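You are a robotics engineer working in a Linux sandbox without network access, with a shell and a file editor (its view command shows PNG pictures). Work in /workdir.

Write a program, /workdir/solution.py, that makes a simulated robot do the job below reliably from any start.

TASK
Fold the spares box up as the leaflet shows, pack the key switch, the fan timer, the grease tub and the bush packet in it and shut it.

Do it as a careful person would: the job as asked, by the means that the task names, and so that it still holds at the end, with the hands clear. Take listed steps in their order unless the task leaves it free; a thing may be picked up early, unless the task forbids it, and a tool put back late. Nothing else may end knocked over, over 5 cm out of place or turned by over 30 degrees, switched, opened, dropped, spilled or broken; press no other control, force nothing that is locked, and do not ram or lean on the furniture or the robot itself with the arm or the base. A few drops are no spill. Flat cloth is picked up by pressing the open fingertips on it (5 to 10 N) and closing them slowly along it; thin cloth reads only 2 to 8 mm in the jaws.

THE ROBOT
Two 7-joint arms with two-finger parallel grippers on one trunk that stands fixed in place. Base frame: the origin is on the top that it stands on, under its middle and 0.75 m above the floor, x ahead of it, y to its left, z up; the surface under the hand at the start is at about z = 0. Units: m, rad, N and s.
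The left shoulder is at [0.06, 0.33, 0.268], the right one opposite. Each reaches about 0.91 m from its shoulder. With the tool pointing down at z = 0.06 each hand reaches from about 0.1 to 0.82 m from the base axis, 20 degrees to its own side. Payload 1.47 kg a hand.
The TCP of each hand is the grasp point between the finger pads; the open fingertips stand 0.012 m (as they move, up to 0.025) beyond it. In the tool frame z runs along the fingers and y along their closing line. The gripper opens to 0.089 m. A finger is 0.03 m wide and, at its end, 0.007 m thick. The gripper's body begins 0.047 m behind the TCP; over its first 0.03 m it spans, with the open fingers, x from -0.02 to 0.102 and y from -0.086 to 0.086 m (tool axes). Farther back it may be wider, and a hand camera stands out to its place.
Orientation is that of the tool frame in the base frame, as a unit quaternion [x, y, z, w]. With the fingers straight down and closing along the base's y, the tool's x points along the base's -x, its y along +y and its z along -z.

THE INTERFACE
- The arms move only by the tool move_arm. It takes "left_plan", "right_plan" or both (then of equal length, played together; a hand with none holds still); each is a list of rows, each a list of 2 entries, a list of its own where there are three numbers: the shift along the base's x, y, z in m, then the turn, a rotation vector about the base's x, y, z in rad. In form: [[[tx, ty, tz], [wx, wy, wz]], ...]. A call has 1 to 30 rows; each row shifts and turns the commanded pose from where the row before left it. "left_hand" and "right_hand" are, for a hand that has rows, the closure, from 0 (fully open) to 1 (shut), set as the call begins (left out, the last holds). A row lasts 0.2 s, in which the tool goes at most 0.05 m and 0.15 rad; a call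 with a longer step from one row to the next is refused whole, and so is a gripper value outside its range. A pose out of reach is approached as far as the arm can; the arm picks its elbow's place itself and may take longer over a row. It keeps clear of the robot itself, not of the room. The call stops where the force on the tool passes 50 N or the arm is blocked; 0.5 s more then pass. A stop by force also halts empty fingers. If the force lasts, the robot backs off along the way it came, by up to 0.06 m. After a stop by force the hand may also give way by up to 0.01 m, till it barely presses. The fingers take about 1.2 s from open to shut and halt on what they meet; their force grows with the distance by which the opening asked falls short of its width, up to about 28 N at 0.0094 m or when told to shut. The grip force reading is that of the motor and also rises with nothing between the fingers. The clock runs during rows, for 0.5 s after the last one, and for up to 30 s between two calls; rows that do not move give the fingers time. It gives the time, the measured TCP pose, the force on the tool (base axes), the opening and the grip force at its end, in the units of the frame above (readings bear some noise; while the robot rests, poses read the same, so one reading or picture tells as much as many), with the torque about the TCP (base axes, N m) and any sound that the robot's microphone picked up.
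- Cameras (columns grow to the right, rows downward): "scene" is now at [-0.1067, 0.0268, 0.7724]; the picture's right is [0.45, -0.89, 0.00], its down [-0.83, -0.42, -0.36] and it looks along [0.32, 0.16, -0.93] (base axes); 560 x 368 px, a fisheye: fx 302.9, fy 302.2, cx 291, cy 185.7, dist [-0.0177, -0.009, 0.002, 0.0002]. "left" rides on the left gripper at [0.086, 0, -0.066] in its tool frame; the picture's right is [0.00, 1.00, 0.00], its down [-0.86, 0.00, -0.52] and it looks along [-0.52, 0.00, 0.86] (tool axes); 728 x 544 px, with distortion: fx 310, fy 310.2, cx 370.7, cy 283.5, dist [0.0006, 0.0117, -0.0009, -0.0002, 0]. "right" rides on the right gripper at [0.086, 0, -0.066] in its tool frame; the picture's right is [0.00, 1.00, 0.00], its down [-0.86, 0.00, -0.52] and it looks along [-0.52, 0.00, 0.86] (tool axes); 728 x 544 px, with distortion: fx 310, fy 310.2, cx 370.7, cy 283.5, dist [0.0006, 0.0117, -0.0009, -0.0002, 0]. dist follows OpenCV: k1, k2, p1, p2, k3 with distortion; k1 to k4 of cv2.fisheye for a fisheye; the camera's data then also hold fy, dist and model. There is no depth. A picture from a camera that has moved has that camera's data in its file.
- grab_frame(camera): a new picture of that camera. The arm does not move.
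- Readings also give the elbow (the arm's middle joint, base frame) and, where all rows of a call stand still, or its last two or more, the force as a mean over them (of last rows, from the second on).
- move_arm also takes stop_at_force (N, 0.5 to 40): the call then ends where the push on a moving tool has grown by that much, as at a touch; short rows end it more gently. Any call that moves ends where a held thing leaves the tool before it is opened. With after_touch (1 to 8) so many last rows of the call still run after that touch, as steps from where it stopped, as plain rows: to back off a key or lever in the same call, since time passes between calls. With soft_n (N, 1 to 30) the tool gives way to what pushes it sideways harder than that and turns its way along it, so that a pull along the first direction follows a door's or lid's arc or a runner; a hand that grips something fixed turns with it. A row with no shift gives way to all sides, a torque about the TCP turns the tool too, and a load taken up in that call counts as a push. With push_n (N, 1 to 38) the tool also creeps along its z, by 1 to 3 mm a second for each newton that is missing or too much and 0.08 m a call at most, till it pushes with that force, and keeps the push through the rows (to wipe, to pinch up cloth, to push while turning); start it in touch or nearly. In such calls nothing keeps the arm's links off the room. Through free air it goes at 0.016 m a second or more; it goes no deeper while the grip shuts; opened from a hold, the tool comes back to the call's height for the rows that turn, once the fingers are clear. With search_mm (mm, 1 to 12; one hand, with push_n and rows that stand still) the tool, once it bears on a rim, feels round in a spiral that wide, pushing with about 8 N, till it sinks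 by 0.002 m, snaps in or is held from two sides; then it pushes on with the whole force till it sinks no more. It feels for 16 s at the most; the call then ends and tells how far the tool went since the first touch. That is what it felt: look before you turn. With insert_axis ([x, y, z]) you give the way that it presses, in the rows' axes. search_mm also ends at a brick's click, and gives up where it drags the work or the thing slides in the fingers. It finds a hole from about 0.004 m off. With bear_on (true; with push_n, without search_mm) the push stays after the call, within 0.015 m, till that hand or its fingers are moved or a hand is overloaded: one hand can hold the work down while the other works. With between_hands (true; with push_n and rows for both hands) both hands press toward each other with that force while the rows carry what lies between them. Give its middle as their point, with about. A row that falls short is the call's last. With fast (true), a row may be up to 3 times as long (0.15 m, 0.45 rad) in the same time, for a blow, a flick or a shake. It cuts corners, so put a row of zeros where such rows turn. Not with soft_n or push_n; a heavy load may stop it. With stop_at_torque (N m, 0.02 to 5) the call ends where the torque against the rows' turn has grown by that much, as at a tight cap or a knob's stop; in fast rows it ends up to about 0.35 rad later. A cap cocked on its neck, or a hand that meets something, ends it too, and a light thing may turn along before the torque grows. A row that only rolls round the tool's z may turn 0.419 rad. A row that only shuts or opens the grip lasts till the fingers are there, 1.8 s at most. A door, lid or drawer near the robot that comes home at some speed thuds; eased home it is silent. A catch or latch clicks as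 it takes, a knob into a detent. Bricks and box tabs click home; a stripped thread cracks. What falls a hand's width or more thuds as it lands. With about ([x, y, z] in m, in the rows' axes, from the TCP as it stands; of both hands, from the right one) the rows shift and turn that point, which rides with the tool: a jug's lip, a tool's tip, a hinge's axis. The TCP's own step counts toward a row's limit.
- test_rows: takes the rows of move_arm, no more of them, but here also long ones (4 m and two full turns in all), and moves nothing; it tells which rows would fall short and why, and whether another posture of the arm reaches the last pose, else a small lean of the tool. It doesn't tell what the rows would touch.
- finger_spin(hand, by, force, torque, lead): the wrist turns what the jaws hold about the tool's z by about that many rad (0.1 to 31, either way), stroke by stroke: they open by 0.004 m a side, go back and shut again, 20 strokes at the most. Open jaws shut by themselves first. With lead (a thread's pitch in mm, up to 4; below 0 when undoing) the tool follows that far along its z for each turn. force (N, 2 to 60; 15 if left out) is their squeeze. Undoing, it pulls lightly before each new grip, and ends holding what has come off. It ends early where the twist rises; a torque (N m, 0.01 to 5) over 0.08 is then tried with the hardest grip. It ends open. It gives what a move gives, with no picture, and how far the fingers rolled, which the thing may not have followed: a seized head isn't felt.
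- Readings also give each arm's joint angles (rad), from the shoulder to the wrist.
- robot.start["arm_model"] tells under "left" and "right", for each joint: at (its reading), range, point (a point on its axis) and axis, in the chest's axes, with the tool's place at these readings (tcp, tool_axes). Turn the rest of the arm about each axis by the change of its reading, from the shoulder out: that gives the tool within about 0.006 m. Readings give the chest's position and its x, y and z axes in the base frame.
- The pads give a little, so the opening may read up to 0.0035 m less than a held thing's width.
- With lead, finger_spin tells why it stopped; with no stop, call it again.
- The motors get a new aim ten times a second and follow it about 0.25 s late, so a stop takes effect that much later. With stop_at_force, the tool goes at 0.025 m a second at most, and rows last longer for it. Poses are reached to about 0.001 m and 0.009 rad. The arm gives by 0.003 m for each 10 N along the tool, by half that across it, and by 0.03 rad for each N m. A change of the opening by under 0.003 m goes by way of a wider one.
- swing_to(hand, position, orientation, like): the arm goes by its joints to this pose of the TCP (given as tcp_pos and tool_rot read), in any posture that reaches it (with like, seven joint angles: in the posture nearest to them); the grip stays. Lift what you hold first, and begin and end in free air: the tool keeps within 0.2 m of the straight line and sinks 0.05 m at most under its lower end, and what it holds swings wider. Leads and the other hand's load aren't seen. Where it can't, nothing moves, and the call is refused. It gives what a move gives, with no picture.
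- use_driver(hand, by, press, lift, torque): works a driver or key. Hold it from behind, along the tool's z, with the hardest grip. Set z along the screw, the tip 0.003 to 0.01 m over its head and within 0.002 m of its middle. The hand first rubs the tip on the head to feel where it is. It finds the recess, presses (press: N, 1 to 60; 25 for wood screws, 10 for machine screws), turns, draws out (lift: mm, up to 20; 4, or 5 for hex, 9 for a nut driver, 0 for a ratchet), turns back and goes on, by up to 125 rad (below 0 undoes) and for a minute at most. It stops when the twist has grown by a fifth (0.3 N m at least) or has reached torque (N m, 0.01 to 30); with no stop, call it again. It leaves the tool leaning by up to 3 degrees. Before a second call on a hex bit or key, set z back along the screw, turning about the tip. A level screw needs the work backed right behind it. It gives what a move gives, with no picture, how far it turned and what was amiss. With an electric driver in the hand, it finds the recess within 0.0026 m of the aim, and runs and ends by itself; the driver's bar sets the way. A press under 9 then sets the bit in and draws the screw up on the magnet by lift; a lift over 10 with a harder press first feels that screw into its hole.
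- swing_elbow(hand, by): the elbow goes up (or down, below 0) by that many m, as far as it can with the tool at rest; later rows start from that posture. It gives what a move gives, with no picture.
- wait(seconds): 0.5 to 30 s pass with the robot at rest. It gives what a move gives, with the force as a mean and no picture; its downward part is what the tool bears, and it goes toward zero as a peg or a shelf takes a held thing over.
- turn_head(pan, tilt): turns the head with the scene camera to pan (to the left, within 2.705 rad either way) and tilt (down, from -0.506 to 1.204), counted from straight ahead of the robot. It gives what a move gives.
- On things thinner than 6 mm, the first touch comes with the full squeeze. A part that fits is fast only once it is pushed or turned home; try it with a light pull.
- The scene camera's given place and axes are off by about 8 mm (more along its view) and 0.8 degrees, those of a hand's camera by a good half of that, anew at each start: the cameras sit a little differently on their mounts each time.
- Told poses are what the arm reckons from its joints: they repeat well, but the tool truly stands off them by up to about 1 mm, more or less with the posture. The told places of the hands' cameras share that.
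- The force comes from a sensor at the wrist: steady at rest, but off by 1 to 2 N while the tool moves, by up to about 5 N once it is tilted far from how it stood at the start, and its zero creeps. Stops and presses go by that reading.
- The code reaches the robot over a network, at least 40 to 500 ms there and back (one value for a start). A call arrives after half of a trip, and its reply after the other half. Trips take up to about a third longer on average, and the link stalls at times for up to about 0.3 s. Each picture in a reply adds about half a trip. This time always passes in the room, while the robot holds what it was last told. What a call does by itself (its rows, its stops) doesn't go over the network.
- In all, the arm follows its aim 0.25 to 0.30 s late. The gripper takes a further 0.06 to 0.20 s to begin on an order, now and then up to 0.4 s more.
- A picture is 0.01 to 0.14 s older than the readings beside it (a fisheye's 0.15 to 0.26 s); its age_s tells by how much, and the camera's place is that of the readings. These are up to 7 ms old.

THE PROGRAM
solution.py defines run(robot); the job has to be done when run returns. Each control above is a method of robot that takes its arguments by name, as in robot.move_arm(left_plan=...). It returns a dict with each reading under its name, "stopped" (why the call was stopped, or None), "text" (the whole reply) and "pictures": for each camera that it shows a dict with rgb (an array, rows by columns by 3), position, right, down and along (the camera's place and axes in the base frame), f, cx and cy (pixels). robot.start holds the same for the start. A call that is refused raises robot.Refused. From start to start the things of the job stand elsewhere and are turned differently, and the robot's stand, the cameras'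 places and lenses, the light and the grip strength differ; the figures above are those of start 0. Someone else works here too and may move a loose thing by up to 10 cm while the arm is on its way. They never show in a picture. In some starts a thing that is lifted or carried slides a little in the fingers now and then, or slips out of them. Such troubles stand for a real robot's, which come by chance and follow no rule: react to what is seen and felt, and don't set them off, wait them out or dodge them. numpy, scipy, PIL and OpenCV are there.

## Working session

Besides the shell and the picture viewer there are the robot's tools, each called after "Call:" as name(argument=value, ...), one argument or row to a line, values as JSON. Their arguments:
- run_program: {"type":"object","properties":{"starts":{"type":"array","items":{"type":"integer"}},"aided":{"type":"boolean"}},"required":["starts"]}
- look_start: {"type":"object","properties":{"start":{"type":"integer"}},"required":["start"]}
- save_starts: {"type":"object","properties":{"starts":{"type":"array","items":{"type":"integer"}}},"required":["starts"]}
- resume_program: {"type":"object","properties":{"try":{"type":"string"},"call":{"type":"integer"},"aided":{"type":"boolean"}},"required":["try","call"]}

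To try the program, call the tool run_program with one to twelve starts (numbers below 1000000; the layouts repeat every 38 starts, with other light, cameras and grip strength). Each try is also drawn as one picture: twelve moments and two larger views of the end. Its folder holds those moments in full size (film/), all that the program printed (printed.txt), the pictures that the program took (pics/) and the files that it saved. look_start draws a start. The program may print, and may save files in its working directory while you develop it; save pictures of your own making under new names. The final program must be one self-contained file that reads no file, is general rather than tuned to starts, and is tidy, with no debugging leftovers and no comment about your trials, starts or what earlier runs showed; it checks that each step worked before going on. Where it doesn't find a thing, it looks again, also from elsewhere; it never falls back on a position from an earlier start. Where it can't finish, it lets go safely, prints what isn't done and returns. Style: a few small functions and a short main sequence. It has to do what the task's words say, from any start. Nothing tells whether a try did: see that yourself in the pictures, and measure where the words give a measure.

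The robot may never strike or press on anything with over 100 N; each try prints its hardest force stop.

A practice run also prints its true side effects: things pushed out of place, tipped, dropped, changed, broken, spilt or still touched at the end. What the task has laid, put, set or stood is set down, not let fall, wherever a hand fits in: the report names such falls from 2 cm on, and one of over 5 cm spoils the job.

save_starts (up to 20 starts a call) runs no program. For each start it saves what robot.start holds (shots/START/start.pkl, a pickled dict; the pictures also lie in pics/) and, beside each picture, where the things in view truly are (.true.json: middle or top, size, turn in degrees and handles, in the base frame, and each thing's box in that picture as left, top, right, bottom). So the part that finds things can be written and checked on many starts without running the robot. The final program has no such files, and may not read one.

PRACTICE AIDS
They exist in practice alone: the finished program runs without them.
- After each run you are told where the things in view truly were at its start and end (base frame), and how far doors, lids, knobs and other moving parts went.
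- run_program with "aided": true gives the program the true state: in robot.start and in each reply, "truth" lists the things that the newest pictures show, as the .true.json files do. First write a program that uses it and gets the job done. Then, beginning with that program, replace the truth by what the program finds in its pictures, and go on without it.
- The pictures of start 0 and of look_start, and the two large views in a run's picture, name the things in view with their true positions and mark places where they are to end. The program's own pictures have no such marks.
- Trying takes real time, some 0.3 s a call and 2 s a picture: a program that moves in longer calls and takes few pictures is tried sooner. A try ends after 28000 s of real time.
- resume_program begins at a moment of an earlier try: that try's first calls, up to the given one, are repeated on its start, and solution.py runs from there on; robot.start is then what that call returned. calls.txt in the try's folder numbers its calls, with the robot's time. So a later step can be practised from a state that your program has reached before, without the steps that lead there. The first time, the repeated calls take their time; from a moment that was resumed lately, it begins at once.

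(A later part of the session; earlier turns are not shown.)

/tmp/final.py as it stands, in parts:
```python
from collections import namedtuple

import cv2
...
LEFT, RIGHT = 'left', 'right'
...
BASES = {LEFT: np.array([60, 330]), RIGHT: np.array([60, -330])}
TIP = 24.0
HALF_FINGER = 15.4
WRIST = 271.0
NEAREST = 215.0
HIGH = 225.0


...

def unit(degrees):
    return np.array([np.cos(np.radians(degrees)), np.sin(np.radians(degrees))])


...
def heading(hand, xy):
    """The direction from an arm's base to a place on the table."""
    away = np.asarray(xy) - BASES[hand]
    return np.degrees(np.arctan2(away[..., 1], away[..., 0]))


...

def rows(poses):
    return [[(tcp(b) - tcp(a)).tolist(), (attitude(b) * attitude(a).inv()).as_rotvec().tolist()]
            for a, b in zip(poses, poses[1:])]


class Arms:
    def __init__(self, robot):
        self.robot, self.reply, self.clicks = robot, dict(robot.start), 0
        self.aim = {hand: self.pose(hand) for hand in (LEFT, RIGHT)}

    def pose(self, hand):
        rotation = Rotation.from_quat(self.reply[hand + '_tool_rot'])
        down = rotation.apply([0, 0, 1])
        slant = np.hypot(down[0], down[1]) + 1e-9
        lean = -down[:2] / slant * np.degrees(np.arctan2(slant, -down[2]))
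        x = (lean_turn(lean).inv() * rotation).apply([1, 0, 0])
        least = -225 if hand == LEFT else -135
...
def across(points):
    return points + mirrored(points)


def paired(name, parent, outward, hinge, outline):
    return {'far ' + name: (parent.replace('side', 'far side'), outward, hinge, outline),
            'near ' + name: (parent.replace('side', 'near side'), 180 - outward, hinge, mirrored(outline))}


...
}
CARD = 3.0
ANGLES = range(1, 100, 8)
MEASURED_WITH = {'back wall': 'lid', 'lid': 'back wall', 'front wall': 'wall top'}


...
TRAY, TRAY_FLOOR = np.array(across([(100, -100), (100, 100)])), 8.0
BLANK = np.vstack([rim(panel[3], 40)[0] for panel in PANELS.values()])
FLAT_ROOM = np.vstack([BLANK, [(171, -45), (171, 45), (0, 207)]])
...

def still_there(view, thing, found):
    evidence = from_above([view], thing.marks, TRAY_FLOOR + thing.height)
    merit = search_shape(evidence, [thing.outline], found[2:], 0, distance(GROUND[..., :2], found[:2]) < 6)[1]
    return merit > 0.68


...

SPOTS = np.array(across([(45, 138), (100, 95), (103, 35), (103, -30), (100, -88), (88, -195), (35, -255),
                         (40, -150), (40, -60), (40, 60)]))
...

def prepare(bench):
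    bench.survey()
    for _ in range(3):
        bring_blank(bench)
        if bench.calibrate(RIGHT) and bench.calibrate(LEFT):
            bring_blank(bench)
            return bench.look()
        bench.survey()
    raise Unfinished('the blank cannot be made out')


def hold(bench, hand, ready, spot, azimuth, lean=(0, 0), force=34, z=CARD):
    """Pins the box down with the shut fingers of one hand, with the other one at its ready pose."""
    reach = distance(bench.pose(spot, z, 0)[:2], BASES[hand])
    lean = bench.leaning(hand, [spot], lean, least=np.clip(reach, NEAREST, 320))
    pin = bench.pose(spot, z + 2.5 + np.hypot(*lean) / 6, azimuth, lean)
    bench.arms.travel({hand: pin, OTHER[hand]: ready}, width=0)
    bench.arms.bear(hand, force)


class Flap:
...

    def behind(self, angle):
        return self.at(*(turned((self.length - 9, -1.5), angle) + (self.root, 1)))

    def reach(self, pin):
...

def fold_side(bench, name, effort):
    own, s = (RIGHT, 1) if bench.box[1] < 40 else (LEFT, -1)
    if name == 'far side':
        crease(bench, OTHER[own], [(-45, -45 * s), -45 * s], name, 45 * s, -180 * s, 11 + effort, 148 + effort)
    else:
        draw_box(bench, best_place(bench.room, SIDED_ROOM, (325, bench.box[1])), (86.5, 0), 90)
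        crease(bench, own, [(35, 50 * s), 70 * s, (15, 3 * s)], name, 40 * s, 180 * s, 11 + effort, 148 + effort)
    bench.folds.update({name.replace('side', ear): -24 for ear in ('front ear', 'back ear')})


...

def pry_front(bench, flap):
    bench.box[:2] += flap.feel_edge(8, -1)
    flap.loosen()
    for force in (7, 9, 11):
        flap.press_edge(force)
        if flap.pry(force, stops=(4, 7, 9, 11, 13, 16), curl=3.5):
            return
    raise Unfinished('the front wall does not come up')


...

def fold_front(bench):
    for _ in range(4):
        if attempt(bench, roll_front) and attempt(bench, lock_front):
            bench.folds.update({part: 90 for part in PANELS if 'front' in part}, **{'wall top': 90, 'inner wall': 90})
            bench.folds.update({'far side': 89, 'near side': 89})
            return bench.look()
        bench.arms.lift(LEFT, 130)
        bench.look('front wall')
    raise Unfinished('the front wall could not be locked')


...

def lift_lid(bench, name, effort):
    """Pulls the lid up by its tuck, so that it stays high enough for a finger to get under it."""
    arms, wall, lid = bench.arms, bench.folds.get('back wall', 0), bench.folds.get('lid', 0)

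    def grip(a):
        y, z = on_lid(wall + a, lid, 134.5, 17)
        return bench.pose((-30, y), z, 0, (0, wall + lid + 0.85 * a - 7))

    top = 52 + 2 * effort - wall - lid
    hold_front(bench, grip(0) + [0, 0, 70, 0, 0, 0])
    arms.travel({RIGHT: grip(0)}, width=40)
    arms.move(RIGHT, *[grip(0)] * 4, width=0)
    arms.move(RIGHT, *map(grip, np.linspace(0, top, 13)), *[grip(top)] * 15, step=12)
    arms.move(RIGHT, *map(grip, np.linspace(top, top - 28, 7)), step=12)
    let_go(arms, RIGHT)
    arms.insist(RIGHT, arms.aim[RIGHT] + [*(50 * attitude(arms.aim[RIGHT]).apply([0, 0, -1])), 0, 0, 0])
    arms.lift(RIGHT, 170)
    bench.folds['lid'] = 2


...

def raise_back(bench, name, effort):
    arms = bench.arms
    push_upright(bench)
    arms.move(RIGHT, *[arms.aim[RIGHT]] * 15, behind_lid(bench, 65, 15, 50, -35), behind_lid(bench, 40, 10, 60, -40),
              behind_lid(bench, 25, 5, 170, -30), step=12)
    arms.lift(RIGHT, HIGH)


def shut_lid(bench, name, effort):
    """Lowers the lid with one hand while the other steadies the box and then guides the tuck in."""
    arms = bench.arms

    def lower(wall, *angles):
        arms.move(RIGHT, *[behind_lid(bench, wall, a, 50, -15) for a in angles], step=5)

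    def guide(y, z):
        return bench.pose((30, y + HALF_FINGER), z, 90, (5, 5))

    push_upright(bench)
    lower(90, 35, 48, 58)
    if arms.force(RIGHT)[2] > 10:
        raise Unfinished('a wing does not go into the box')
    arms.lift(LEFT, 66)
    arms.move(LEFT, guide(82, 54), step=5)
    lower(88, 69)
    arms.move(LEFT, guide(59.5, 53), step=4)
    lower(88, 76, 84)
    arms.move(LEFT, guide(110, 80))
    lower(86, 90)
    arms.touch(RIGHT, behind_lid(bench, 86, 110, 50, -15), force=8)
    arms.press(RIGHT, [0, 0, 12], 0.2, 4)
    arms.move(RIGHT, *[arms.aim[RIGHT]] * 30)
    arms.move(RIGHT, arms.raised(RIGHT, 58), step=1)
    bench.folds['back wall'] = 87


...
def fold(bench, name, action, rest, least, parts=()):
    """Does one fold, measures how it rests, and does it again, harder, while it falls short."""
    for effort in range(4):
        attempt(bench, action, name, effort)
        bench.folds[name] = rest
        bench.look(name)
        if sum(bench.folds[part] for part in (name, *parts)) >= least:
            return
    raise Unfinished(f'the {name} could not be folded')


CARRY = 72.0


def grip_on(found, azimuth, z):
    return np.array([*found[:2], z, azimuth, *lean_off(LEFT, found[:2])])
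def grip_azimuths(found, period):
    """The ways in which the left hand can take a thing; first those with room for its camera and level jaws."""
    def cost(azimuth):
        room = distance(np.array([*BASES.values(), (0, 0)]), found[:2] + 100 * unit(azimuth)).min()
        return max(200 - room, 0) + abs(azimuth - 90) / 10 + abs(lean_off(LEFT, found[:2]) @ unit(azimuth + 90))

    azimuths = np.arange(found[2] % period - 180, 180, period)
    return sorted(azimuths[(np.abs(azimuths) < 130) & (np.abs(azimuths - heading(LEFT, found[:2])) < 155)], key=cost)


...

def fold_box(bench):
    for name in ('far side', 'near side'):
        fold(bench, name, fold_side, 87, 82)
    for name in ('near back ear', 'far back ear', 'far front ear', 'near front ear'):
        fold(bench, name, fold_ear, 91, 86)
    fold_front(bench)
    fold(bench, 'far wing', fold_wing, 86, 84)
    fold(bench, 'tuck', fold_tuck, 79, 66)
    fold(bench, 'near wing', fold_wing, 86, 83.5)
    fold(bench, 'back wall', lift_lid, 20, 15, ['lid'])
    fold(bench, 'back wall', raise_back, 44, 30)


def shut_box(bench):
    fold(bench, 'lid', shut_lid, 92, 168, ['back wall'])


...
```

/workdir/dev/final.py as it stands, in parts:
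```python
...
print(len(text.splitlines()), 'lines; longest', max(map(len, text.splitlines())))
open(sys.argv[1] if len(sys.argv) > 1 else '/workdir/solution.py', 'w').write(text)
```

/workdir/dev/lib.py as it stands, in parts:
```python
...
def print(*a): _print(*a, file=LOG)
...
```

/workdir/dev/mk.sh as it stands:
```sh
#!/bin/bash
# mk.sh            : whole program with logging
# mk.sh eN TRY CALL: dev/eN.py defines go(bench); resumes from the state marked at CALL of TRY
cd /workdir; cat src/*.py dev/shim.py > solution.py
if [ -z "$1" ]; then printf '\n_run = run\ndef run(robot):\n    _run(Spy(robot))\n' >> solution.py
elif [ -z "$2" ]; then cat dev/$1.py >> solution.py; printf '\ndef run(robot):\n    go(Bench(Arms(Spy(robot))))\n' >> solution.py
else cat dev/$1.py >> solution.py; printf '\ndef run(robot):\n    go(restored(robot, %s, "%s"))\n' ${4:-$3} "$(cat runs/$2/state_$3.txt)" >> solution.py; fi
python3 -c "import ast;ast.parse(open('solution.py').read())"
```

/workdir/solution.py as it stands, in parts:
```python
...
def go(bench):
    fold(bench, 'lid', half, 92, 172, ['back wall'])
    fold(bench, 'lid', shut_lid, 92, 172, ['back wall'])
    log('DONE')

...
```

View /tmp/a.png

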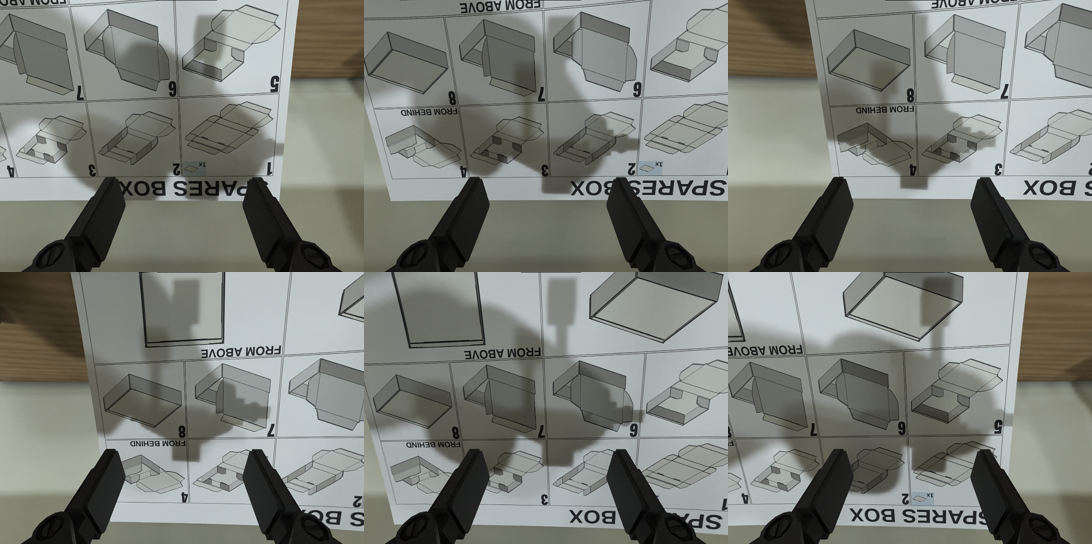

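```bash
cd /workdir && cp -r src /tmp/src_055 && python3 - <<'E'
def sub(f,a,b):
    f='src/'+f; s=open(f).read(); assert s.count(a)==1,(f,a,s.count(a)); open(f,'w').write(s.replace(a,b))
def head(f,title):
    f='src/'+f; s=open(f).read().lstrip('\n'); open(f,'w').write('\n\n# '+title+'\n\n'+s)
M='10_motion.py'
sub(M,'from collections import namedtuple\n','''"""Folds the spares box, packs the four things in it and shuts it.

Lengths are in mm and angles in degrees. A place on the table is (x, y, yaw). A hand's pose is (x, y, z) of its
shut fingertips, the azimuth of its camera side, and its lean from upright toward x and toward y.
"""
from collections import namedtuple
''')
sub(M,'''TIP = 24.0
HALF_FINGER = 15.4
WRIST = 271.0
NEAREST = 215.0
HIGH = 225.0
''','''TIP = 24.0  # from the TCP to the ends of the shut fingers
HALF_FINGER = 15.4  # half of a finger's width
WRIST = 271.0  # from the fingertips to the wrist
NEAREST = 215.0  # the least distance of a wrist from its arm's base
HIGH = 225.0  # the fingertips' height for looking down at the table
CARRY = 72.0  # the fingertips' height for carrying a thing over the box's walls
''')
sub(M,'''def unit(degrees):''','''# Moving the hands

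def unit(degrees):''')
sub(M,'''class Arms:
''','''class Arms:
    """The two arms, with their newest readings and the poses that they were last told."""

''')
sub(M,'''def rows(poses):
''','''def rows(poses):
    """The rows of move_arm that lead through these poses."""
''')
sub('40_pack.py','CARRY = 72.0\n\n\n','')
head('20_vision.py','Seeing the box')
head('24_table.py','Finding things and free room on the table')
head('26_things.py','The things to pack')
head('30_ops.py','Laying the blank ready')
head('40_pack.py','Packing')
head('90_main.py','The job')
T='24_table.py'
sub(T,'''BLANK = np.vstack(''','''
# Points of the box frame that need free room at each stage of the folding.
BLANK = np.vstack(''')
V='20_vision.py'
sub(V,'''CARD = 3.0
ANGLES = range(1, 100, 8)
MEASURED_WITH = {'back wall': 'lid', 'lid': 'back wall', 'front wall': 'wall top'}
''','''CARD = 3.0  # the card's thickness
ANGLES = range(1, 100, 8)  # the angles that are tried to measure a fold
MEASURED_WITH = {'back wall': 'lid', 'lid': 'back wall', 'front wall': 'wall top'}
''')
sub(V,'''def paired(name, parent, outward, hinge, outline):
''','''def paired(name, parent, outward, hinge, outline):
    """A panel on the far side of the box and its twin on the near side."""
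''')
O='30_ops.py'
sub(O,'''SPOTS = np.array(across(''','''# Where the fingertips may press on the flat blank.
SPOTS = np.array(across(''')
sub(O,'''def prepare(bench):
''','''def prepare(bench):
    """Finds the blank, slides it to a free place and calibrates the hands' cameras on it."""
''')
sub(O,'''def hold(bench, hand, ready,''','''# Folding

def hold(bench, hand, ready,''')
sub(O,'''    def behind(self, angle):
''','''    def behind(self, angle):
        """The pose that holds the flap at this angle."""
''')
sub(O,'''def fold_side(bench, name, effort):
''','''def fold_side(bench, name, effort):
    """Stands a side up; the hand that is nearer to the box works on the near side."""
''')
sub(O,'''def pry_front(bench, flap):
''','''def pry_front(bench, flap):
    """Gets the edge of the inner wall off the table, pressing harder at each try."""
''')
sub(O,'''def fold_front(bench):
''','''def fold_front(bench):
    """Rolls the front wall over the ears, till its tabs have clicked home."""
''')
sub(O,'def lift_lid(bench, name, effort):','def lift_lid(bench, _, effort):')
sub(O,'''def raise_back(bench, name, effort):
''','''def raise_back(bench, *_):
    """Holds the back wall upright till its crease has set."""
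''')
sub(O,'def shut_lid(bench, name, effort):','def shut_lid(bench, *_):')
sub(O,'''    """Does one fold, measures how it rests, and does it again, harder, while it falls short."""''','''    """Does one fold and measures it; does it again, harder, till its angle (with the parts') is at least so large."""''')
P='40_pack.py'
sub(P,'''    azimuths = np.arange(found[2] % period - 180, 180, period)
    return sorted(azimuths[(np.abs(azimuths) < 130) & (np.abs(azimuths - heading(LEFT, found[:2])) < 155)], key=cost)
''','''    azimuths, bearing = np.arange(found[2] % period - 180, 180, period), np.clip(heading(LEFT, found[:2]), -100, 100)
    return sorted(azimuths[(np.abs(azimuths) < 130) & (np.abs(azimuths - bearing) < 155)], key=cost)
''')
sub('26_things.py','''def still_there(view, thing, found):
''','''def still_there(view, thing, found):
    """Whether the view shows the thing where it was found."""
''')
sub('90_main.py',"shut_lid, 92, 168,","shut_lid, 92, 172,")
sub('90_main.py','''def fold_box(bench):
''','''def fold_box(bench):
    """Folds the walls, creases the wings and the tuck against the table, and raises the lid."""
''')
E
python3 dev/final.py && python3 - <<'E'
import re
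L=open('/workdir/solution.py').read().split('\n')
for i,l in enumerate(L):
    if l.startswith('#') : print(i+1,repr(L[i-2][-25:]),repr(L[i-1][-25:]),l[:70])
    if re.search(r'\b(log|snap|truth|true_|open\(|print|mark\()',l): print('!!',i+1,l)
E
tail -48 solution.py; python3 -m pycodestyle --max-line-length 120 solution.py 2>&1 | head
```

```text
undefined set() unused set()
1276 lines; longest 120
28 '' '' # Moving the hands
221 '' '' # Seeing the box
237 '' '' # The blank in the box frame (x away from the robot, y toward the fron
238 '' 'y toward the front wall).' # Each panel: what it hangs on, the direction it points in, its hinge'
!! 298         red, green, blue = np.log(self.rgb + 8).transpose(2, 0, 1)
430 '' '' # Finding things and free room on the table
436 '-100), (100, 100)])), 8.0' '' # Points of the box frame that need free room at each stage of the fol
540 '' '' # The things to pack
564 '' '' # What marks a thing's top, the top's outline and height, the turn aft
565 '' ' which it looks the same,' # the thing's width between the jaws and its place in the box.
673 '' '' # Laying the blank ready
675 '# Laying the blank ready' '' # Where the fingertips may press on the flat blank.
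!! 695     counts = np.logical_and.accumulate(fine).sum(0)
754 '' '' # Folding
1128 '' '' # Packing
1247 '' '' # The job
!! 1276         print(f'Stopped, as {trouble}. Not done: {", ".join(steps)}.')
        bench.lost[name] = arms.pose(LEFT)
        let_go(arms, LEFT, arms.width(LEFT) + 8)
    elif grip is not None and not on_tray(bench, grip):
        make_way(bench, grip)
    arms.lift(LEFT, HIGH)
    bench.look()
    return packed


def pack_things(bench):
    """Packs the things in turn; one that is hemmed in waits till the others are gone."""
    rest = list(THINGS)
    for first in range(0, 8, 2):
        rest = [name for name in rest if not any(attempt(bench, pack, name, first + more) for more in (0, 1))]
    if rest:
        raise Unfinished('the ' + ' and the '.join(rest) + ' could not be packed')


# The job

def fold_box(bench):
    """Folds the walls, creases the wings and the tuck against the table, and raises the lid."""
    for name in ('far side', 'near side'):
        fold(bench, name, fold_side, 87, 82)
    for name in ('near back ear', 'far back ear', 'far front ear', 'near front ear'):
        fold(bench, name, fold_ear, 91, 86)
    fold_front(bench)
    fold(bench, 'far wing', fold_wing, 86, 84)
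    fold(bench, 'tuck', fold_tuck, 79, 66)
    fold(bench, 'near wing', fold_wing, 86, 83.5)
    fold(bench, 'back wall', lift_lid, 20, 15, ['lid'])
    fold(bench, 'back wall', raise_back, 44, 30)


def shut_box(bench):
    fold(bench, 'lid', shut_lid, 92, 172, ['back wall'])


def run(robot):
    bench = Bench(Arms(robot))
    steps = {'lay the blank ready': prepare, 'fold the box': fold_box, 'pack it': pack_things, 'shut it': shut_box}
    try:
        for name, step in list(steps.items()):
            step(bench)
            del steps[name]
    except (Unfinished, robot.Refused) as trouble:
        bench.arms.withdraw()
        print(f'Stopped, as {trouble}. Not done: {", ".join(steps)}.')
python3.13: No module named pycodestyle
```

```bash
cd /workdir && python3 - <<'E'
f='src/28_bench.py'; s=open(f).read().lstrip('\n'); open(f,'w').write('\n\n# Keeping track of the box\n\n'+s)
E
python3 dev/final.py && cp solution.py /tmp/final_057.py; python3 -c "print([n%38 for n in (212,219,243,251,258,283,286,294,311,321,335,344)])"
```

```text
undefined set() unused set()
1278 lines; longest 120
[22, 29, 15, 23, 30, 17, 20, 28, 7, 17, 31, 2]
```

Call:
run_program(
  starts=[212,219,243,251,258,283,286,294,311,321,335,344],
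)

```text
start 212: the program ran to its end; ended at 922 s after 524 calls; force stops 0; side effects: none; picture: runs/057_start212/film.png
truly, at the start (base frame, m): spares box middle [0.228, -0.14, 0.002], turned 114.0 degrees; key switch middle [0.256, 0.132, 0.022], turned 94.0 degrees; spares box inside top [0.227, -0.14, 0.003], turned 114.0 degrees; fan timer middle [0.168, 0.111, 0.024], turned 94.0 degrees; grease tub middle [0.156, 0.206, 0.022], turned 94.0 degrees; bush packet middle [0.245, 0.229, 0.019], turned -176.0 degrees; spares box right front ear middle [0.271, 0.0, 0.002], turned to -0.0 degrees (shut 90.0, open 0.0); box leaflet middle [0.54, -0.076, 0.133], turned -88.0 degrees; spares box inner wall middle [0.361, -0.08, 0.002], turned to 0.0 degrees (shut 90.0, open 0.0); spares box wall top middle [0.338, -0.09, 0.002], turned to -0.0 degrees (shut 90.0, open 0.0); spares box front wall middle [0.314, -0.101, 0.002], turned to -0.0 degrees (shut 90.0, open 0.0); rim cap middle [0.392, 0.23, 0.645], turned -90.0 degrees; rim cap middle [0.392, 0.185, 0.645], turned -90.0 degrees; spares box right side middle [0.183, -0.04, 0.002], turned to 0.0 degrees (shut 90.0, open 0.0); fan vane middle [0.392, 0.0, 0.655], turned 0.0 degrees; fan vane middle [0.392, -0.07, 0.655], turned 0.0 degrees
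truly, at the end (base frame, m): spares box inside top [0.333, -0.034, 0.003], turned -180.0 degrees; spares box wall top middle [0.332, 0.037, 0.047], turned to 85.6 degrees (shut 90.0, open 0.0); spares box lid middle [0.333, -0.038, 0.045], turned to 92.9 degrees (shut 90.0, open 0.0); spares box lid flap middle [0.332, 0.029, 0.025], turned to 87.0 degrees (shut 90.0, open 0.0); spares box inner wall middle [0.332, 0.033, 0.025], turned to 93.5 degrees (shut 90.0, open 0.0); spares box front wall middle [0.332, 0.04, 0.024], turned to 89.4 degrees (shut 90.0, open 0.0); spares box back wall middle [0.333, -0.104, 0.024], turned to 88.5 degrees (shut 90.0, open 0.0); spares box left lid wing middle [0.415, -0.035, 0.028], turned to 87.6 degrees (shut 90.0, open 0.0); spares box right lid wing middle [0.25, -0.036, 0.028], turned to 87.6 degrees (shut 90.0, open 0.0); spares box left side middle [0.419, -0.032, 0.024], turned to 89.5 degrees (shut 90.0, open 0.0); spares box right side middle [0.246, -0.032, 0.024], turned to 89.4 degrees (shut 90.0, open 0.0); box leaflet middle [0.54, -0.076, 0.133], turned -88.0 degrees; spares tray middle [0.204, 0.164, 0.007], turned 94.0 degrees; fan vane middle [0.392, -0.21, 0.655], turned 0.0 degrees; rim cap middle [0.392, -0.28, 0.645], turned -90.0 degrees; fan vane middle [0.392, 0.0, 0.655], turned 0.0 degrees
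truly, parts that move: spares box right front ear turns from 90 (shut) to 0 (open) degrees: -0 at the start, -27.9 to 150.2 on the way, 89.6 at the end; spares box inner wall turns from 90 (shut) to 0 (open) degrees: 0 at the start, 0 to 109.4 on the way, 93.5 at the end; spares box wall top turns from 90 (shut) to 0 (open) degrees: -0 at the start, -0.1 to 97.8 on the way, 85.6 at the end; spares box front wall turns from 90 (shut) to 0 (open) degrees: -0 at the start, -0.1 to 92.1 on the way, 89.4 at the end; spares box right side turns from 90 (shut) to 0 (open) degrees: 0 at the start, -0.1 to 146.3 on the way, 89.4 at the end; spares box left front ear turns from 90 (shut) to 0 (open) degrees: -0 at the start, -27.9 to 169 on the way, 89.6 at the end; spares box left side turns from 90 (shut) to 0 (open) degrees: 0 at the start, -0.1 to 146.6 on the way, 89.5 at the end; spares box right back ear turns from 90 (shut) to 0 (open) degrees: 0 at the start, -27.9 to 160.2 on the way, 90.5 at the end

start 219: the program ran to its end; ended at 400 s after 207 calls; force stops 13, the hardest at 71 N; side effects: none; picture: runs/057_start219/film.png
truly, at the start (base frame, m): spares box middle [0.129, -0.16, 0.002], turned -88.0 degrees; key switch middle [0.305, 0.176, 0.022], turned 165.0 degrees; spares box inside top [0.131, -0.16, 0.003], turned -88.0 degrees; fan timer middle [0.297, 0.085, 0.024], turned 165.0 degrees; grease tub middle [0.204, 0.104, 0.022], turned 165.0 degrees; bush packet middle [0.21, 0.195, 0.019], turned -105.0 degrees; box leaflet middle [0.535, -0.149, 0.133], turned -102.0 degrees; spares box lid flap middle [0.396, -0.152, 0.002], turned to 0.0 degrees (shut 90.0, open 0.0); spares box left lid wing middle [0.312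, -0.055, 0.002], turned to 0.0 degrees (shut 90.0, open 0.0); spares box lid middle [0.312, -0.154, 0.002], turned to 0.0 degrees (shut 90.0, open 0.0); rim cap middle [0.392, 0.185, 0.645], turned -90.0 degrees; rim cap middle [0.392, 0.14, 0.645], turned -90.0 degrees; rim cap middle [0.392, 0.23, 0.645], turned -90.0 degrees; spares tray middle [0.259, 0.136, 0.007], turned 165.0 degrees; spares box back wall middle [0.223, -0.157, 0.002], turned to -0.0 degrees (shut 90.0, open 0.0); spares box left back ear middle [0.219, -0.048, 0.002], turned to 0.0 degrees (shut 90.0, open 0.0)
truly, at the end (base frame, m): spares box middle [0.243, -0.191, 0.002], turned 176.0 degrees; key switch middle [0.305, 0.176, 0.022], turned 165.0 degrees; spares box inside top [0.242, -0.193, 0.003], turned 176.0 degrees; fan timer middle [0.297, 0.085, 0.024], turned 165.0 degrees; grease tub middle [0.204, 0.104, 0.022], turned 165.0 degrees; bush packet middle [0.21, 0.195, 0.019], turned -105.0 degrees; spares box left back ear middle [0.329, -0.291, 0.023], turned to -11.3 degrees (shut 90.0, open 0.0); spares box right side middle [0.154, -0.185, 0.024], turned to 84.2 degrees (shut 90.0, open 0.0); spares box right front ear middle [0.155, -0.089, 0.023], turned to -11.6 degrees (shut 90.0, open 0.0); spares box left side middle [0.331, -0.197, 0.024], turned to 85.3 degrees (shut 90.0, open 0.0); spares box left front ear middle [0.343, -0.102, 0.024], turned to -11.3 degrees (shut 90.0, open 0.0); spares box front wall middle [0.249, -0.097, 0.002], turned to 0.2 degrees (shut 90.0, open 0.0); spares box lid middle [0.23, -0.374, 0.002], turned to -0.0 degrees (shut 90.0, open 0.0); spares box left lid wing middle [0.328, -0.384, 0.002], turned to 0.2 degrees (shut 90.0,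 open 0.0); spares box wall top middle [0.251, -0.071, 0.002], turned to -0.0 degrees (shut 90.0, open 0.0); spares box back wall middle [0.236, -0.285, 0.002], turned to 0.0 degrees (shut 90.0, open 0.0)
truly, parts that move: spares box lid flap turns from 90 (shut) to 0 (open) degrees: 0 at the start, 0 to 0.1 on the way, 0 at the end; spares box left lid wing turns from 90 (shut) to 0 (open) degrees: 0 at the start, 0 to 0.2 on the way, 0.2 at the end; spares box lid turns from 90 (shut) to 0 (open) degrees: 0 at the start, -0.1 to 0.1 on the way, -0 at the end; spares box back wall turns from 90 (shut) to 0 (open) degrees: -0 at the start, -0.3 to 0.2 on the way, 0 at the end; spares box left back ear turns from 90 (shut) to 0 (open) degrees: 0 at the start, -27.9 to 0.2 on the way, -11.3 at the end; spares box right lid wing turns from 90 (shut) to 0 (open) degrees: 0 at the start, 0 to 0.1 on the way, 0.1 at the end; spares box right back ear turns from 90 (shut) to 0 (open) degrees: 0 at the start, -27.9 to 0.2 on the way, -10.8 at the end; spares box left side turns from 90 (shut) to 0 (open) degrees: 0 at the start, -0.1 to 146.6 on the way, 85.3 at the end
Stopped, as the near back ear could not be folded. Not done: fold the box, pack it, shut it.

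start 243: the program ran to its end; ended at 1061 s after 530 calls; force stops 0; side effects: none; picture: runs/057_start243/film.png
truly, at the start (base frame, m): spares box middle [0.142, -0.171, 0.002], turned -103.0 degrees; key switch middle [0.258, 0.062, 0.022], turned 83.0 degrees; spares box inside top [0.144, -0.172, 0.003], turned -103.0 degrees; fan timer middle [0.167, 0.058, 0.024], turned 83.0 degrees; grease tub middle [0.173, 0.153, 0.022], turned 83.0 degrees; bush packet middle [0.264, 0.159, 0.019], turned 173.0 degrees; spares box lid flap middle [0.403, -0.232, 0.002], turned to 0.0 degrees (shut 90.0, open 0.0); box leaflet middle [0.623, -0.216, 0.133], turned -93.0 degrees; spares box lid middle [0.321, -0.213, 0.002], turned to 0.0 degrees (shut 90.0, open 0.0); spares box left lid wing middle [0.346, -0.117, 0.002], turned to 0.0 degrees (shut 90.0, open 0.0); spares box right lid wing middle [0.301, -0.31, 0.002], turned to 0.0 degrees (shut 90.0, open 0.0); spares box back wall middle [0.234, -0.193, 0.002], turned to -0.0 degrees (shut 90.0, open 0.0); spares box left back ear middle [0.258, -0.086, 0.002], turned to 0.0 degrees (shut 90.0, open 0.0); spares box right back ear middle [0.209, -0.299, 0.002], turned to 0.0 degrees (shut 90.0, open 0.0); spares tray middle [0.212, 0.103, 0.007], turned 83.0 degrees; rim cap middle [0.442, 0.135, 0.645], turned -90.0 degrees
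truly, at the end (base frame, m): spares box inside top [0.356, -0.107, 0.003], turned 178.0 degrees; spares box wall top middle [0.358, -0.037, 0.047], turned to 85.2 degrees (shut 90.0, open 0.0); spares box lid middle [0.356, -0.112, 0.045], turned to 93.5 degrees (shut 90.0, open 0.0); spares box lid flap middle [0.358, -0.045, 0.025], turned to 86.2 degrees (shut 90.0, open 0.0); spares box inner wall middle [0.358, -0.04, 0.025], turned to 93.8 degrees (shut 90.0, open 0.0); spares box front wall middle [0.358, -0.033, 0.024], turned to 89.4 degrees (shut 90.0, open 0.0); spares box back wall middle [0.354, -0.178, 0.024], turned to 87.7 degrees (shut 90.0, open 0.0); spares box right lid wing middle [0.273, -0.107, 0.028], turned to 87.6 degrees (shut 90.0, open 0.0); spares box left lid wing middle [0.439, -0.112, 0.028], turned to 87.7 degrees (shut 90.0, open 0.0); spares box right side middle [0.269, -0.103, 0.024], turned to 89.6 degrees (shut 90.0, open 0.0); spares box left side middle [0.443, -0.107, 0.024], turned to 89.9 degrees (shut 90.0, open 0.0); box leaflet middle [0.623, -0.216, 0.133], turned -93.0 degrees; spares tray middle [0.212, 0.103, 0.007], turned 83.0 degrees; rim cap middle [0.442, -0.33, 0.645], turned -90.0 degrees; fan vane middle [0.442, -0.05, 0.655], turned 0.0 degrees; fan vane middle [0.442, -0.26, 0.655], turned 0.0 degrees
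truly, parts that move: spares box lid flap turns from 90 (shut) to 0 (open) degrees: 0 at the start, 0 to 136.8 on the way, 86.2 at the end; spares box lid turns from 90 (shut) to 0 (open) degrees: 0 at the start, -0.2 to 93.6 on the way, 93.5 at the end; spares box left lid wing turns from 90 (shut) to 0 (open) degrees: 0 at the start, 0 to 149.7 on the way, 87.7 at the end; spares box right lid wing turns from 90 (shut) to 0 (open) degrees: 0 at the start, 0 to 148.9 on the way, 87.6 at the end; spares box back wall turns from 90 (shut) to 0 (open) degrees: -0 at the start, -0.2 to 90.8 on the way, 87.7 at the end; spares box left back ear turns from 90 (shut) to 0 (open) degrees: 0 at the start, -27.7 to 170.3 on the way, 92.8 at the end; spares box right back ear turns from 90 (shut) to 0 (open) degrees: 0 at the start, -27.9 to 158.1 on the way, 89.7 at the end; spares box left side turns from 90 (shut) to 0 (open) degrees: 0 at the start, -0.1 to 146.2 on the way, 89.9 at the end

start 251: the program ran to its end; ended at 987 s after 535 calls; force stops 0; side effects: none; picture: runs/057_start251/film.png
truly, at the start (base frame, m): spares box middle [0.189, -0.157, 0.002], turned -62.0 degrees; key switch middle [0.229, 0.218, 0.022], turned 17.0 degrees; spares box inside top [0.19, -0.157, 0.003], turned -62.0 degrees; fan timer middle [0.188, 0.299, 0.024], turned 17.0 degrees; grease tub middle [0.278, 0.332, 0.022], turned 17.0 degrees; bush packet middle [0.321, 0.251, 0.019], turned 107.0 degrees; box leaflet middle [0.586, -0.001, 0.133], turned -83.0 degrees; spares box left lid wing middle [0.307, 0.017, 0.002], turned to 0.0 degrees (shut 90.0, open 0.0); spares box lid flap middle [0.426, -0.033, 0.002], turned to 0.0 degrees (shut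 90.0, open 0.0); spares box lid middle [0.351, -0.072, 0.002], turned to 0.0 degrees (shut 90.0, open 0.0); fan vane middle [0.442, 0.05, 0.655], turned 0.0 degrees; fan vane middle [0.442, 0.12, 0.655], turned 0.0 degrees; rim cap middle [0.442, 0.19, 0.645], turned -90.0 degrees; fan vane middle [0.442, -0.02, 0.655], turned 0.0 degrees; spares box left back ear middle [0.221, -0.017, 0.002], turned to 0.0 degrees (shut 90.0, open 0.0); drive collar middle [0.52, 0.135, 0.649], turned -90.0 degrees
truly, at the end (base frame, m): spares box inside top [0.352, 0.056, 0.003], turned -180.0 degrees; spares box wall top middle [0.352, 0.126, 0.047], turned to 86.6 degrees (shut 90.0, open 0.0); spares box lid middle [0.352, 0.052, 0.044], turned to 93.1 degrees (shut 90.0, open 0.0); spares box inner wall middle [0.352, 0.123, 0.025], turned to 92.5 degrees (shut 90.0, open 0.0); spares box front wall middle [0.352, 0.13, 0.024], turned to 89.4 degrees (shut 90.0, open 0.0); spares box lid flap middle [0.352, 0.119, 0.023], turned to 87.0 degrees (shut 90.0, open 0.0); spares box back wall middle [0.352, -0.014, 0.024], turned to 89.1 degrees (shut 90.0, open 0.0); spares box left lid wing middle [0.435, 0.054, 0.027], turned to 87.6 degrees (shut 90.0, open 0.0); spares box right lid wing middle [0.27, 0.054, 0.027], turned to 87.6 degrees (shut 90.0, open 0.0); spares box left side middle [0.439, 0.058, 0.024], turned to 89.6 degrees (shut 90.0, open 0.0); spares box right side middle [0.266, 0.058, 0.024], turned to 89.4 degrees (shut 90.0, open 0.0); box leaflet middle [0.586, -0.001, 0.133], turned -83.0 degrees; spares tray middle [0.248, 0.276, 0.007], turned 17.0 degrees; rim cap middle [0.442, 0.19, 0.645], turned -90.0 degrees; fan vane middle [0.442, 0.12, 0.655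], turned 0.0 degrees; fan vane middle [0.442, -0.09, 0.655], turned 0.0 degrees
truly, parts that move: spares box left lid wing turns from 90 (shut) to 0 (open) degrees: 0 at the start, 0 to 148.3 on the way, 87.6 at the end; spares box lid flap turns from 90 (shut) to 0 (open) degrees: 0 at the start, 0 to 135.1 on the way, 87 at the end; spares box lid turns from 90 (shut) to 0 (open) degrees: 0 at the start, -0.2 to 93.1 on the way, 93.1 at the end; spares box left back ear turns from 90 (shut) to 0 (open) degrees: 0 at the start, -27.9 to 170.5 on the way, 95.5 at the end; spares box back wall turns from 90 (shut) to 0 (open) degrees: -0 at the start, -0.2 to 90.8 on the way, 89.1 at the end; spares box left side turns from 90 (shut) to 0 (open) degrees: 0 at the start, 0 to 146.6 on the way, 89.6 at the end; spares box right lid wing turns from 90 (shut) to 0 (open) degrees: 0 at the start, -0.2 to 149 on the way, 87.6 at the end; spares box right back ear turns from 90 (shut) to 0 (open) degrees: 0 at the start, -27.9 to 155.3 on the way, 89.5 at the end

start 258: the program ran to its end; ended at 881 s after 506 calls; force stops 0; side effects: none; picture: runs/057_start258/film.png
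truly, at the start (base frame, m): spares box middle [0.284, -0.212, 0.002], turned 164.0 degrees; key switch middle [0.261, 0.158, 0.022], turned -91.0 degrees; spares box inside top [0.283, -0.214, 0.003], turned 164.0 degrees; fan timer middle [0.351, 0.172, 0.024], turned -91.0 degrees; grease tub middle [0.355, 0.077, 0.022], turned -91.0 degrees; bush packet middle [0.264, 0.061, 0.019], turned -1.0 degrees; spares tray middle [0.31, 0.123, 0.007], turned -91.0 degrees; box leaflet middle [0.574, -0.271, 0.133], turned -101.0 degrees; spares box left side middle [0.389, -0.242, 0.002], turned to 0.0 degrees (shut 90.0, open 0.0); spares box left front ear middle [0.415, -0.149, 0.002], turned to -0.0 degrees (shut 90.0, open 0.0); spares box left back ear middle [0.362, -0.332, 0.002], turned to 0.0 degrees (shut 90.0, open 0.0); spares box front wall middle [0.31, -0.122, 0.002], turned to -0.0 degrees (shut 90.0, open 0.0); spares box wall top middle [0.317, -0.097, 0.002], turned to -0.0 degrees (shut 90.0, open 0.0); spares box back wall middle [0.258, -0.303, 0.002], turned to -0.0 degrees (shut 90.0, open 0.0); spares box inner wall middle [0.324, -0.072, 0.002], turned to 0.0 degrees (shut 90.0, open 0.0); fan vane middle [0.442, -0.26, 0.655], turned 0.0 degrees
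truly, at the end (base frame, m): spares box inside top [0.357, -0.089, 0.003], turned 179.0 degrees; spares box wall top middle [0.359, -0.019, 0.047], turned to 84.6 degrees (shut 90.0, open 0.0); spares box lid middle [0.357, -0.094, 0.044], turned to 93.8 degrees (shut 90.0, open 0.0); spares box inner wall middle [0.359, -0.023, 0.025], turned to 94.4 degrees (shut 90.0, open 0.0); spares box lid flap middle [0.359, -0.027, 0.024], turned to 85.9 degrees (shut 90.0, open 0.0); spares box front wall middle [0.359, -0.015, 0.024], turned to 89.4 degrees (shut 90.0, open 0.0); spares box back wall middle [0.356, -0.16, 0.024], turned to 87.9 degrees (shut 90.0, open 0.0); spares box right lid wing middle [0.275, -0.089, 0.027], turned to 87.6 degrees (shut 90.0, open 0.0); spares box left lid wing middle [0.44, -0.094, 0.027], turned to 87.6 degrees (shut 90.0, open 0.0); spares box right side middle [0.271, -0.085, 0.024], turned to 89.5 degrees (shut 90.0, open 0.0); spares box left side middle [0.444, -0.089, 0.024], turned to 89.6 degrees (shut 90.0, open 0.0); box leaflet middle [0.574, -0.271, 0.133], turned -101.0 degrees; spares tray middle [0.31, 0.123, 0.007], turned -91.0 degrees; fan vane middle [0.442, -0.05, 0.655], turned 0.0 degrees; rim cap middle [0.442, -0.33, 0.645], turned -90.0 degrees; fan vane middle [0.442, -0.26, 0.655], turned 0.0 degrees
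truly, parts that move: spares box left side turns from 90 (shut) to 0 (open) degrees: 0 at the start, 0 to 146.8 on the way, 89.6 at the end; spares box left front ear turns from 90 (shut) to 0 (open) degrees: -0 at the start, -27.9 to 167.7 on the way, 89.6 at the end; spares box left back ear turns from 90 (shut) to 0 (open) degrees: 0 at the start, -27.9 to 167.1 on the way, 93.4 at the end; spares box front wall turns from 90 (shut) to 0 (open) degrees: -0 at the start, -0 to 92.2 on the way, 89.4 at the end; spares box wall top turns from 90 (shut) to 0 (open) degrees: -0 at the start, -0.1 to 97.5 on the way, 84.6 at the end; spares box back wall turns from 90 (shut) to 0 (open) degrees: -0 at the start, -0.2 to 90.7 on the way, 87.9 at the end; spares box inner wall turns from 90 (shut) to 0 (open) degrees: 0 at the start, 0 to 108.2 on the way, 94.4 at the end; spares box right side turns from 90 (shut) to 0 (open) degrees: 0 at the start, -0.1 to 144.9 on the way, 89.5 at the end

start 283: the program ran to its end; ended at 1102 s after 568 calls; force stops 0; side effects: none; picture: runs/057_start283/film.png
truly, at the start (base frame, m): spares box middle [0.187, 0.155, 0.002], turned -110.0 degrees; key switch middle [0.152, 0.638, 0.022], turned -86.0 degrees; spares box inside top [0.188, 0.154, 0.003], turned -110.0 degrees; fan timer middle [0.241, 0.66, 0.024], turned -86.0 degrees; grease tub middle [0.253, 0.565, 0.022], turned -86.0 degrees; bush packet middle [0.164, 0.542, 0.019], turned 4.0 degrees; spares box lid flap middle [0.439, 0.064, 0.002], turned to 0.0 degrees (shut 90.0, open 0.0); box leaflet middle [0.611, 0.206, 0.133], turned -89.0 degrees; spares box lid middle [0.359, 0.093, 0.002], turned to 0.0 degrees (shut 90.0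, open 0.0); spares box right lid wing middle [0.328, -0.001, 0.002], turned to 0.0 degrees (shut 90.0, open 0.0); spares box left lid wing middle [0.395, 0.185, 0.002], turned to 0.0 degrees (shut 90.0, open 0.0); rim cap middle [0.442, 0.025, 0.645], turned -90.0 degrees; rim cap middle [0.442, 0.07, 0.645], turned -90.0 degrees; rim cap middle [0.442, -0.02, 0.645], turned -90.0 degrees; spares box back wall middle [0.275, 0.123, 0.002], turned to -0.0 degrees (shut 90.0, open 0.0); spares box right back ear middle [0.238, 0.021, 0.002], turned to 0.0 degrees (shut 90.0, open 0.0)
truly, at the end (base frame, m): spares box wall top middle [0.353, 0.264, 0.047], turned to 87.2 degrees (shut 90.0, open 0.0); spares box lid middle [0.352, 0.189, 0.048], turned to 91.7 degrees (shut 90.0, open 0.0); spares box lid flap middle [0.353, 0.256, 0.031], turned to 87.7 degrees (shut 90.0, open 0.0); spares box inner wall middle [0.353, 0.261, 0.025], turned to 91.9 degrees (shut 90.0, open 0.0); spares box front wall middle [0.353, 0.268, 0.024], turned to 89.3 degrees (shut 90.0, open 0.0); spares box right lid wing middle [0.27, 0.193, 0.031], turned to 87.5 degrees (shut 90.0, open 0.0); spares box back wall middle [0.351, 0.123, 0.024], turned to 87.1 degrees (shut 90.0, open 0.0); spares box left lid wing middle [0.435, 0.191, 0.031], turned to 87.8 degrees (shut 90.0, open 0.0); spares box right side middle [0.266, 0.197, 0.024], turned to 89.3 degrees (shut 90.0, open 0.0); spares box left side middle [0.439, 0.195, 0.024], turned to 89.5 degrees (shut 90.0, open 0.0); box leaflet middle [0.611, 0.206, 0.133], turned -89.0 degrees; blue work shorts middle [0.39, -0.255, 0.029], its own corners (two of the hem, then the upper outer ends) [[0.356, -0.301, 0.002], [0.452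, -0.29, 0.001], [0.458, -0.296, 0.035], [0.391, -0.342, 0.001]], the middle of its top edge [0.479, -0.243, 0.055], 24% lying open; rim cap middle [0.442, 0.025, 0.645], turned -90.0 degrees; rim cap middle [0.442, 0.07, 0.645], turned -90.0 degrees; rim cap middle [0.442, -0.02, 0.645], turned -90.0 degrees; fan vane middle [0.442, 0.28, 0.655], turned 0.0 degrees
truly, parts that move: spares box lid flap turns from 90 (shut) to 0 (open) degrees: 0 at the start, 0 to 133.7 on the way, 87.7 at the end; spares box lid turns from 90 (shut) to 0 (open) degrees: 0 at the start, -0.2 to 92 on the way, 91.7 at the end; spares box right lid wing turns from 90 (shut) to 0 (open) degrees: 0 at the start, 0 to 149.2 on the way, 87.5 at the end; spares box left lid wing turns from 90 (shut) to 0 (open) degrees: 0 at the start, 0 to 149.7 on the way, 87.8 at the end; spares box back wall turns from 90 (shut) to 0 (open) degrees: -0 at the start, -0.7 to 90.8 on the way, 87.1 at the end; spares box right back ear turns from 90 (shut) to 0 (open) degrees: 0 at the start, -18.5 to 150.8 on the way, 89.3 at the end; spares box right side turns from 90 (shut) to 0 (open) degrees: 0 at the start, 0 to 142.8 on the way, 89.3 at the end; spares box left back ear turns from 90 (shut) to 0 (open) degrees: 0 at the start, -28 to 168.6 on the way, 89.8 at the end

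start 286: the program ran to its end; ended at 1012 s after 524 calls; force stops 0; side effects: none; picture: runs/057_start286/film.png
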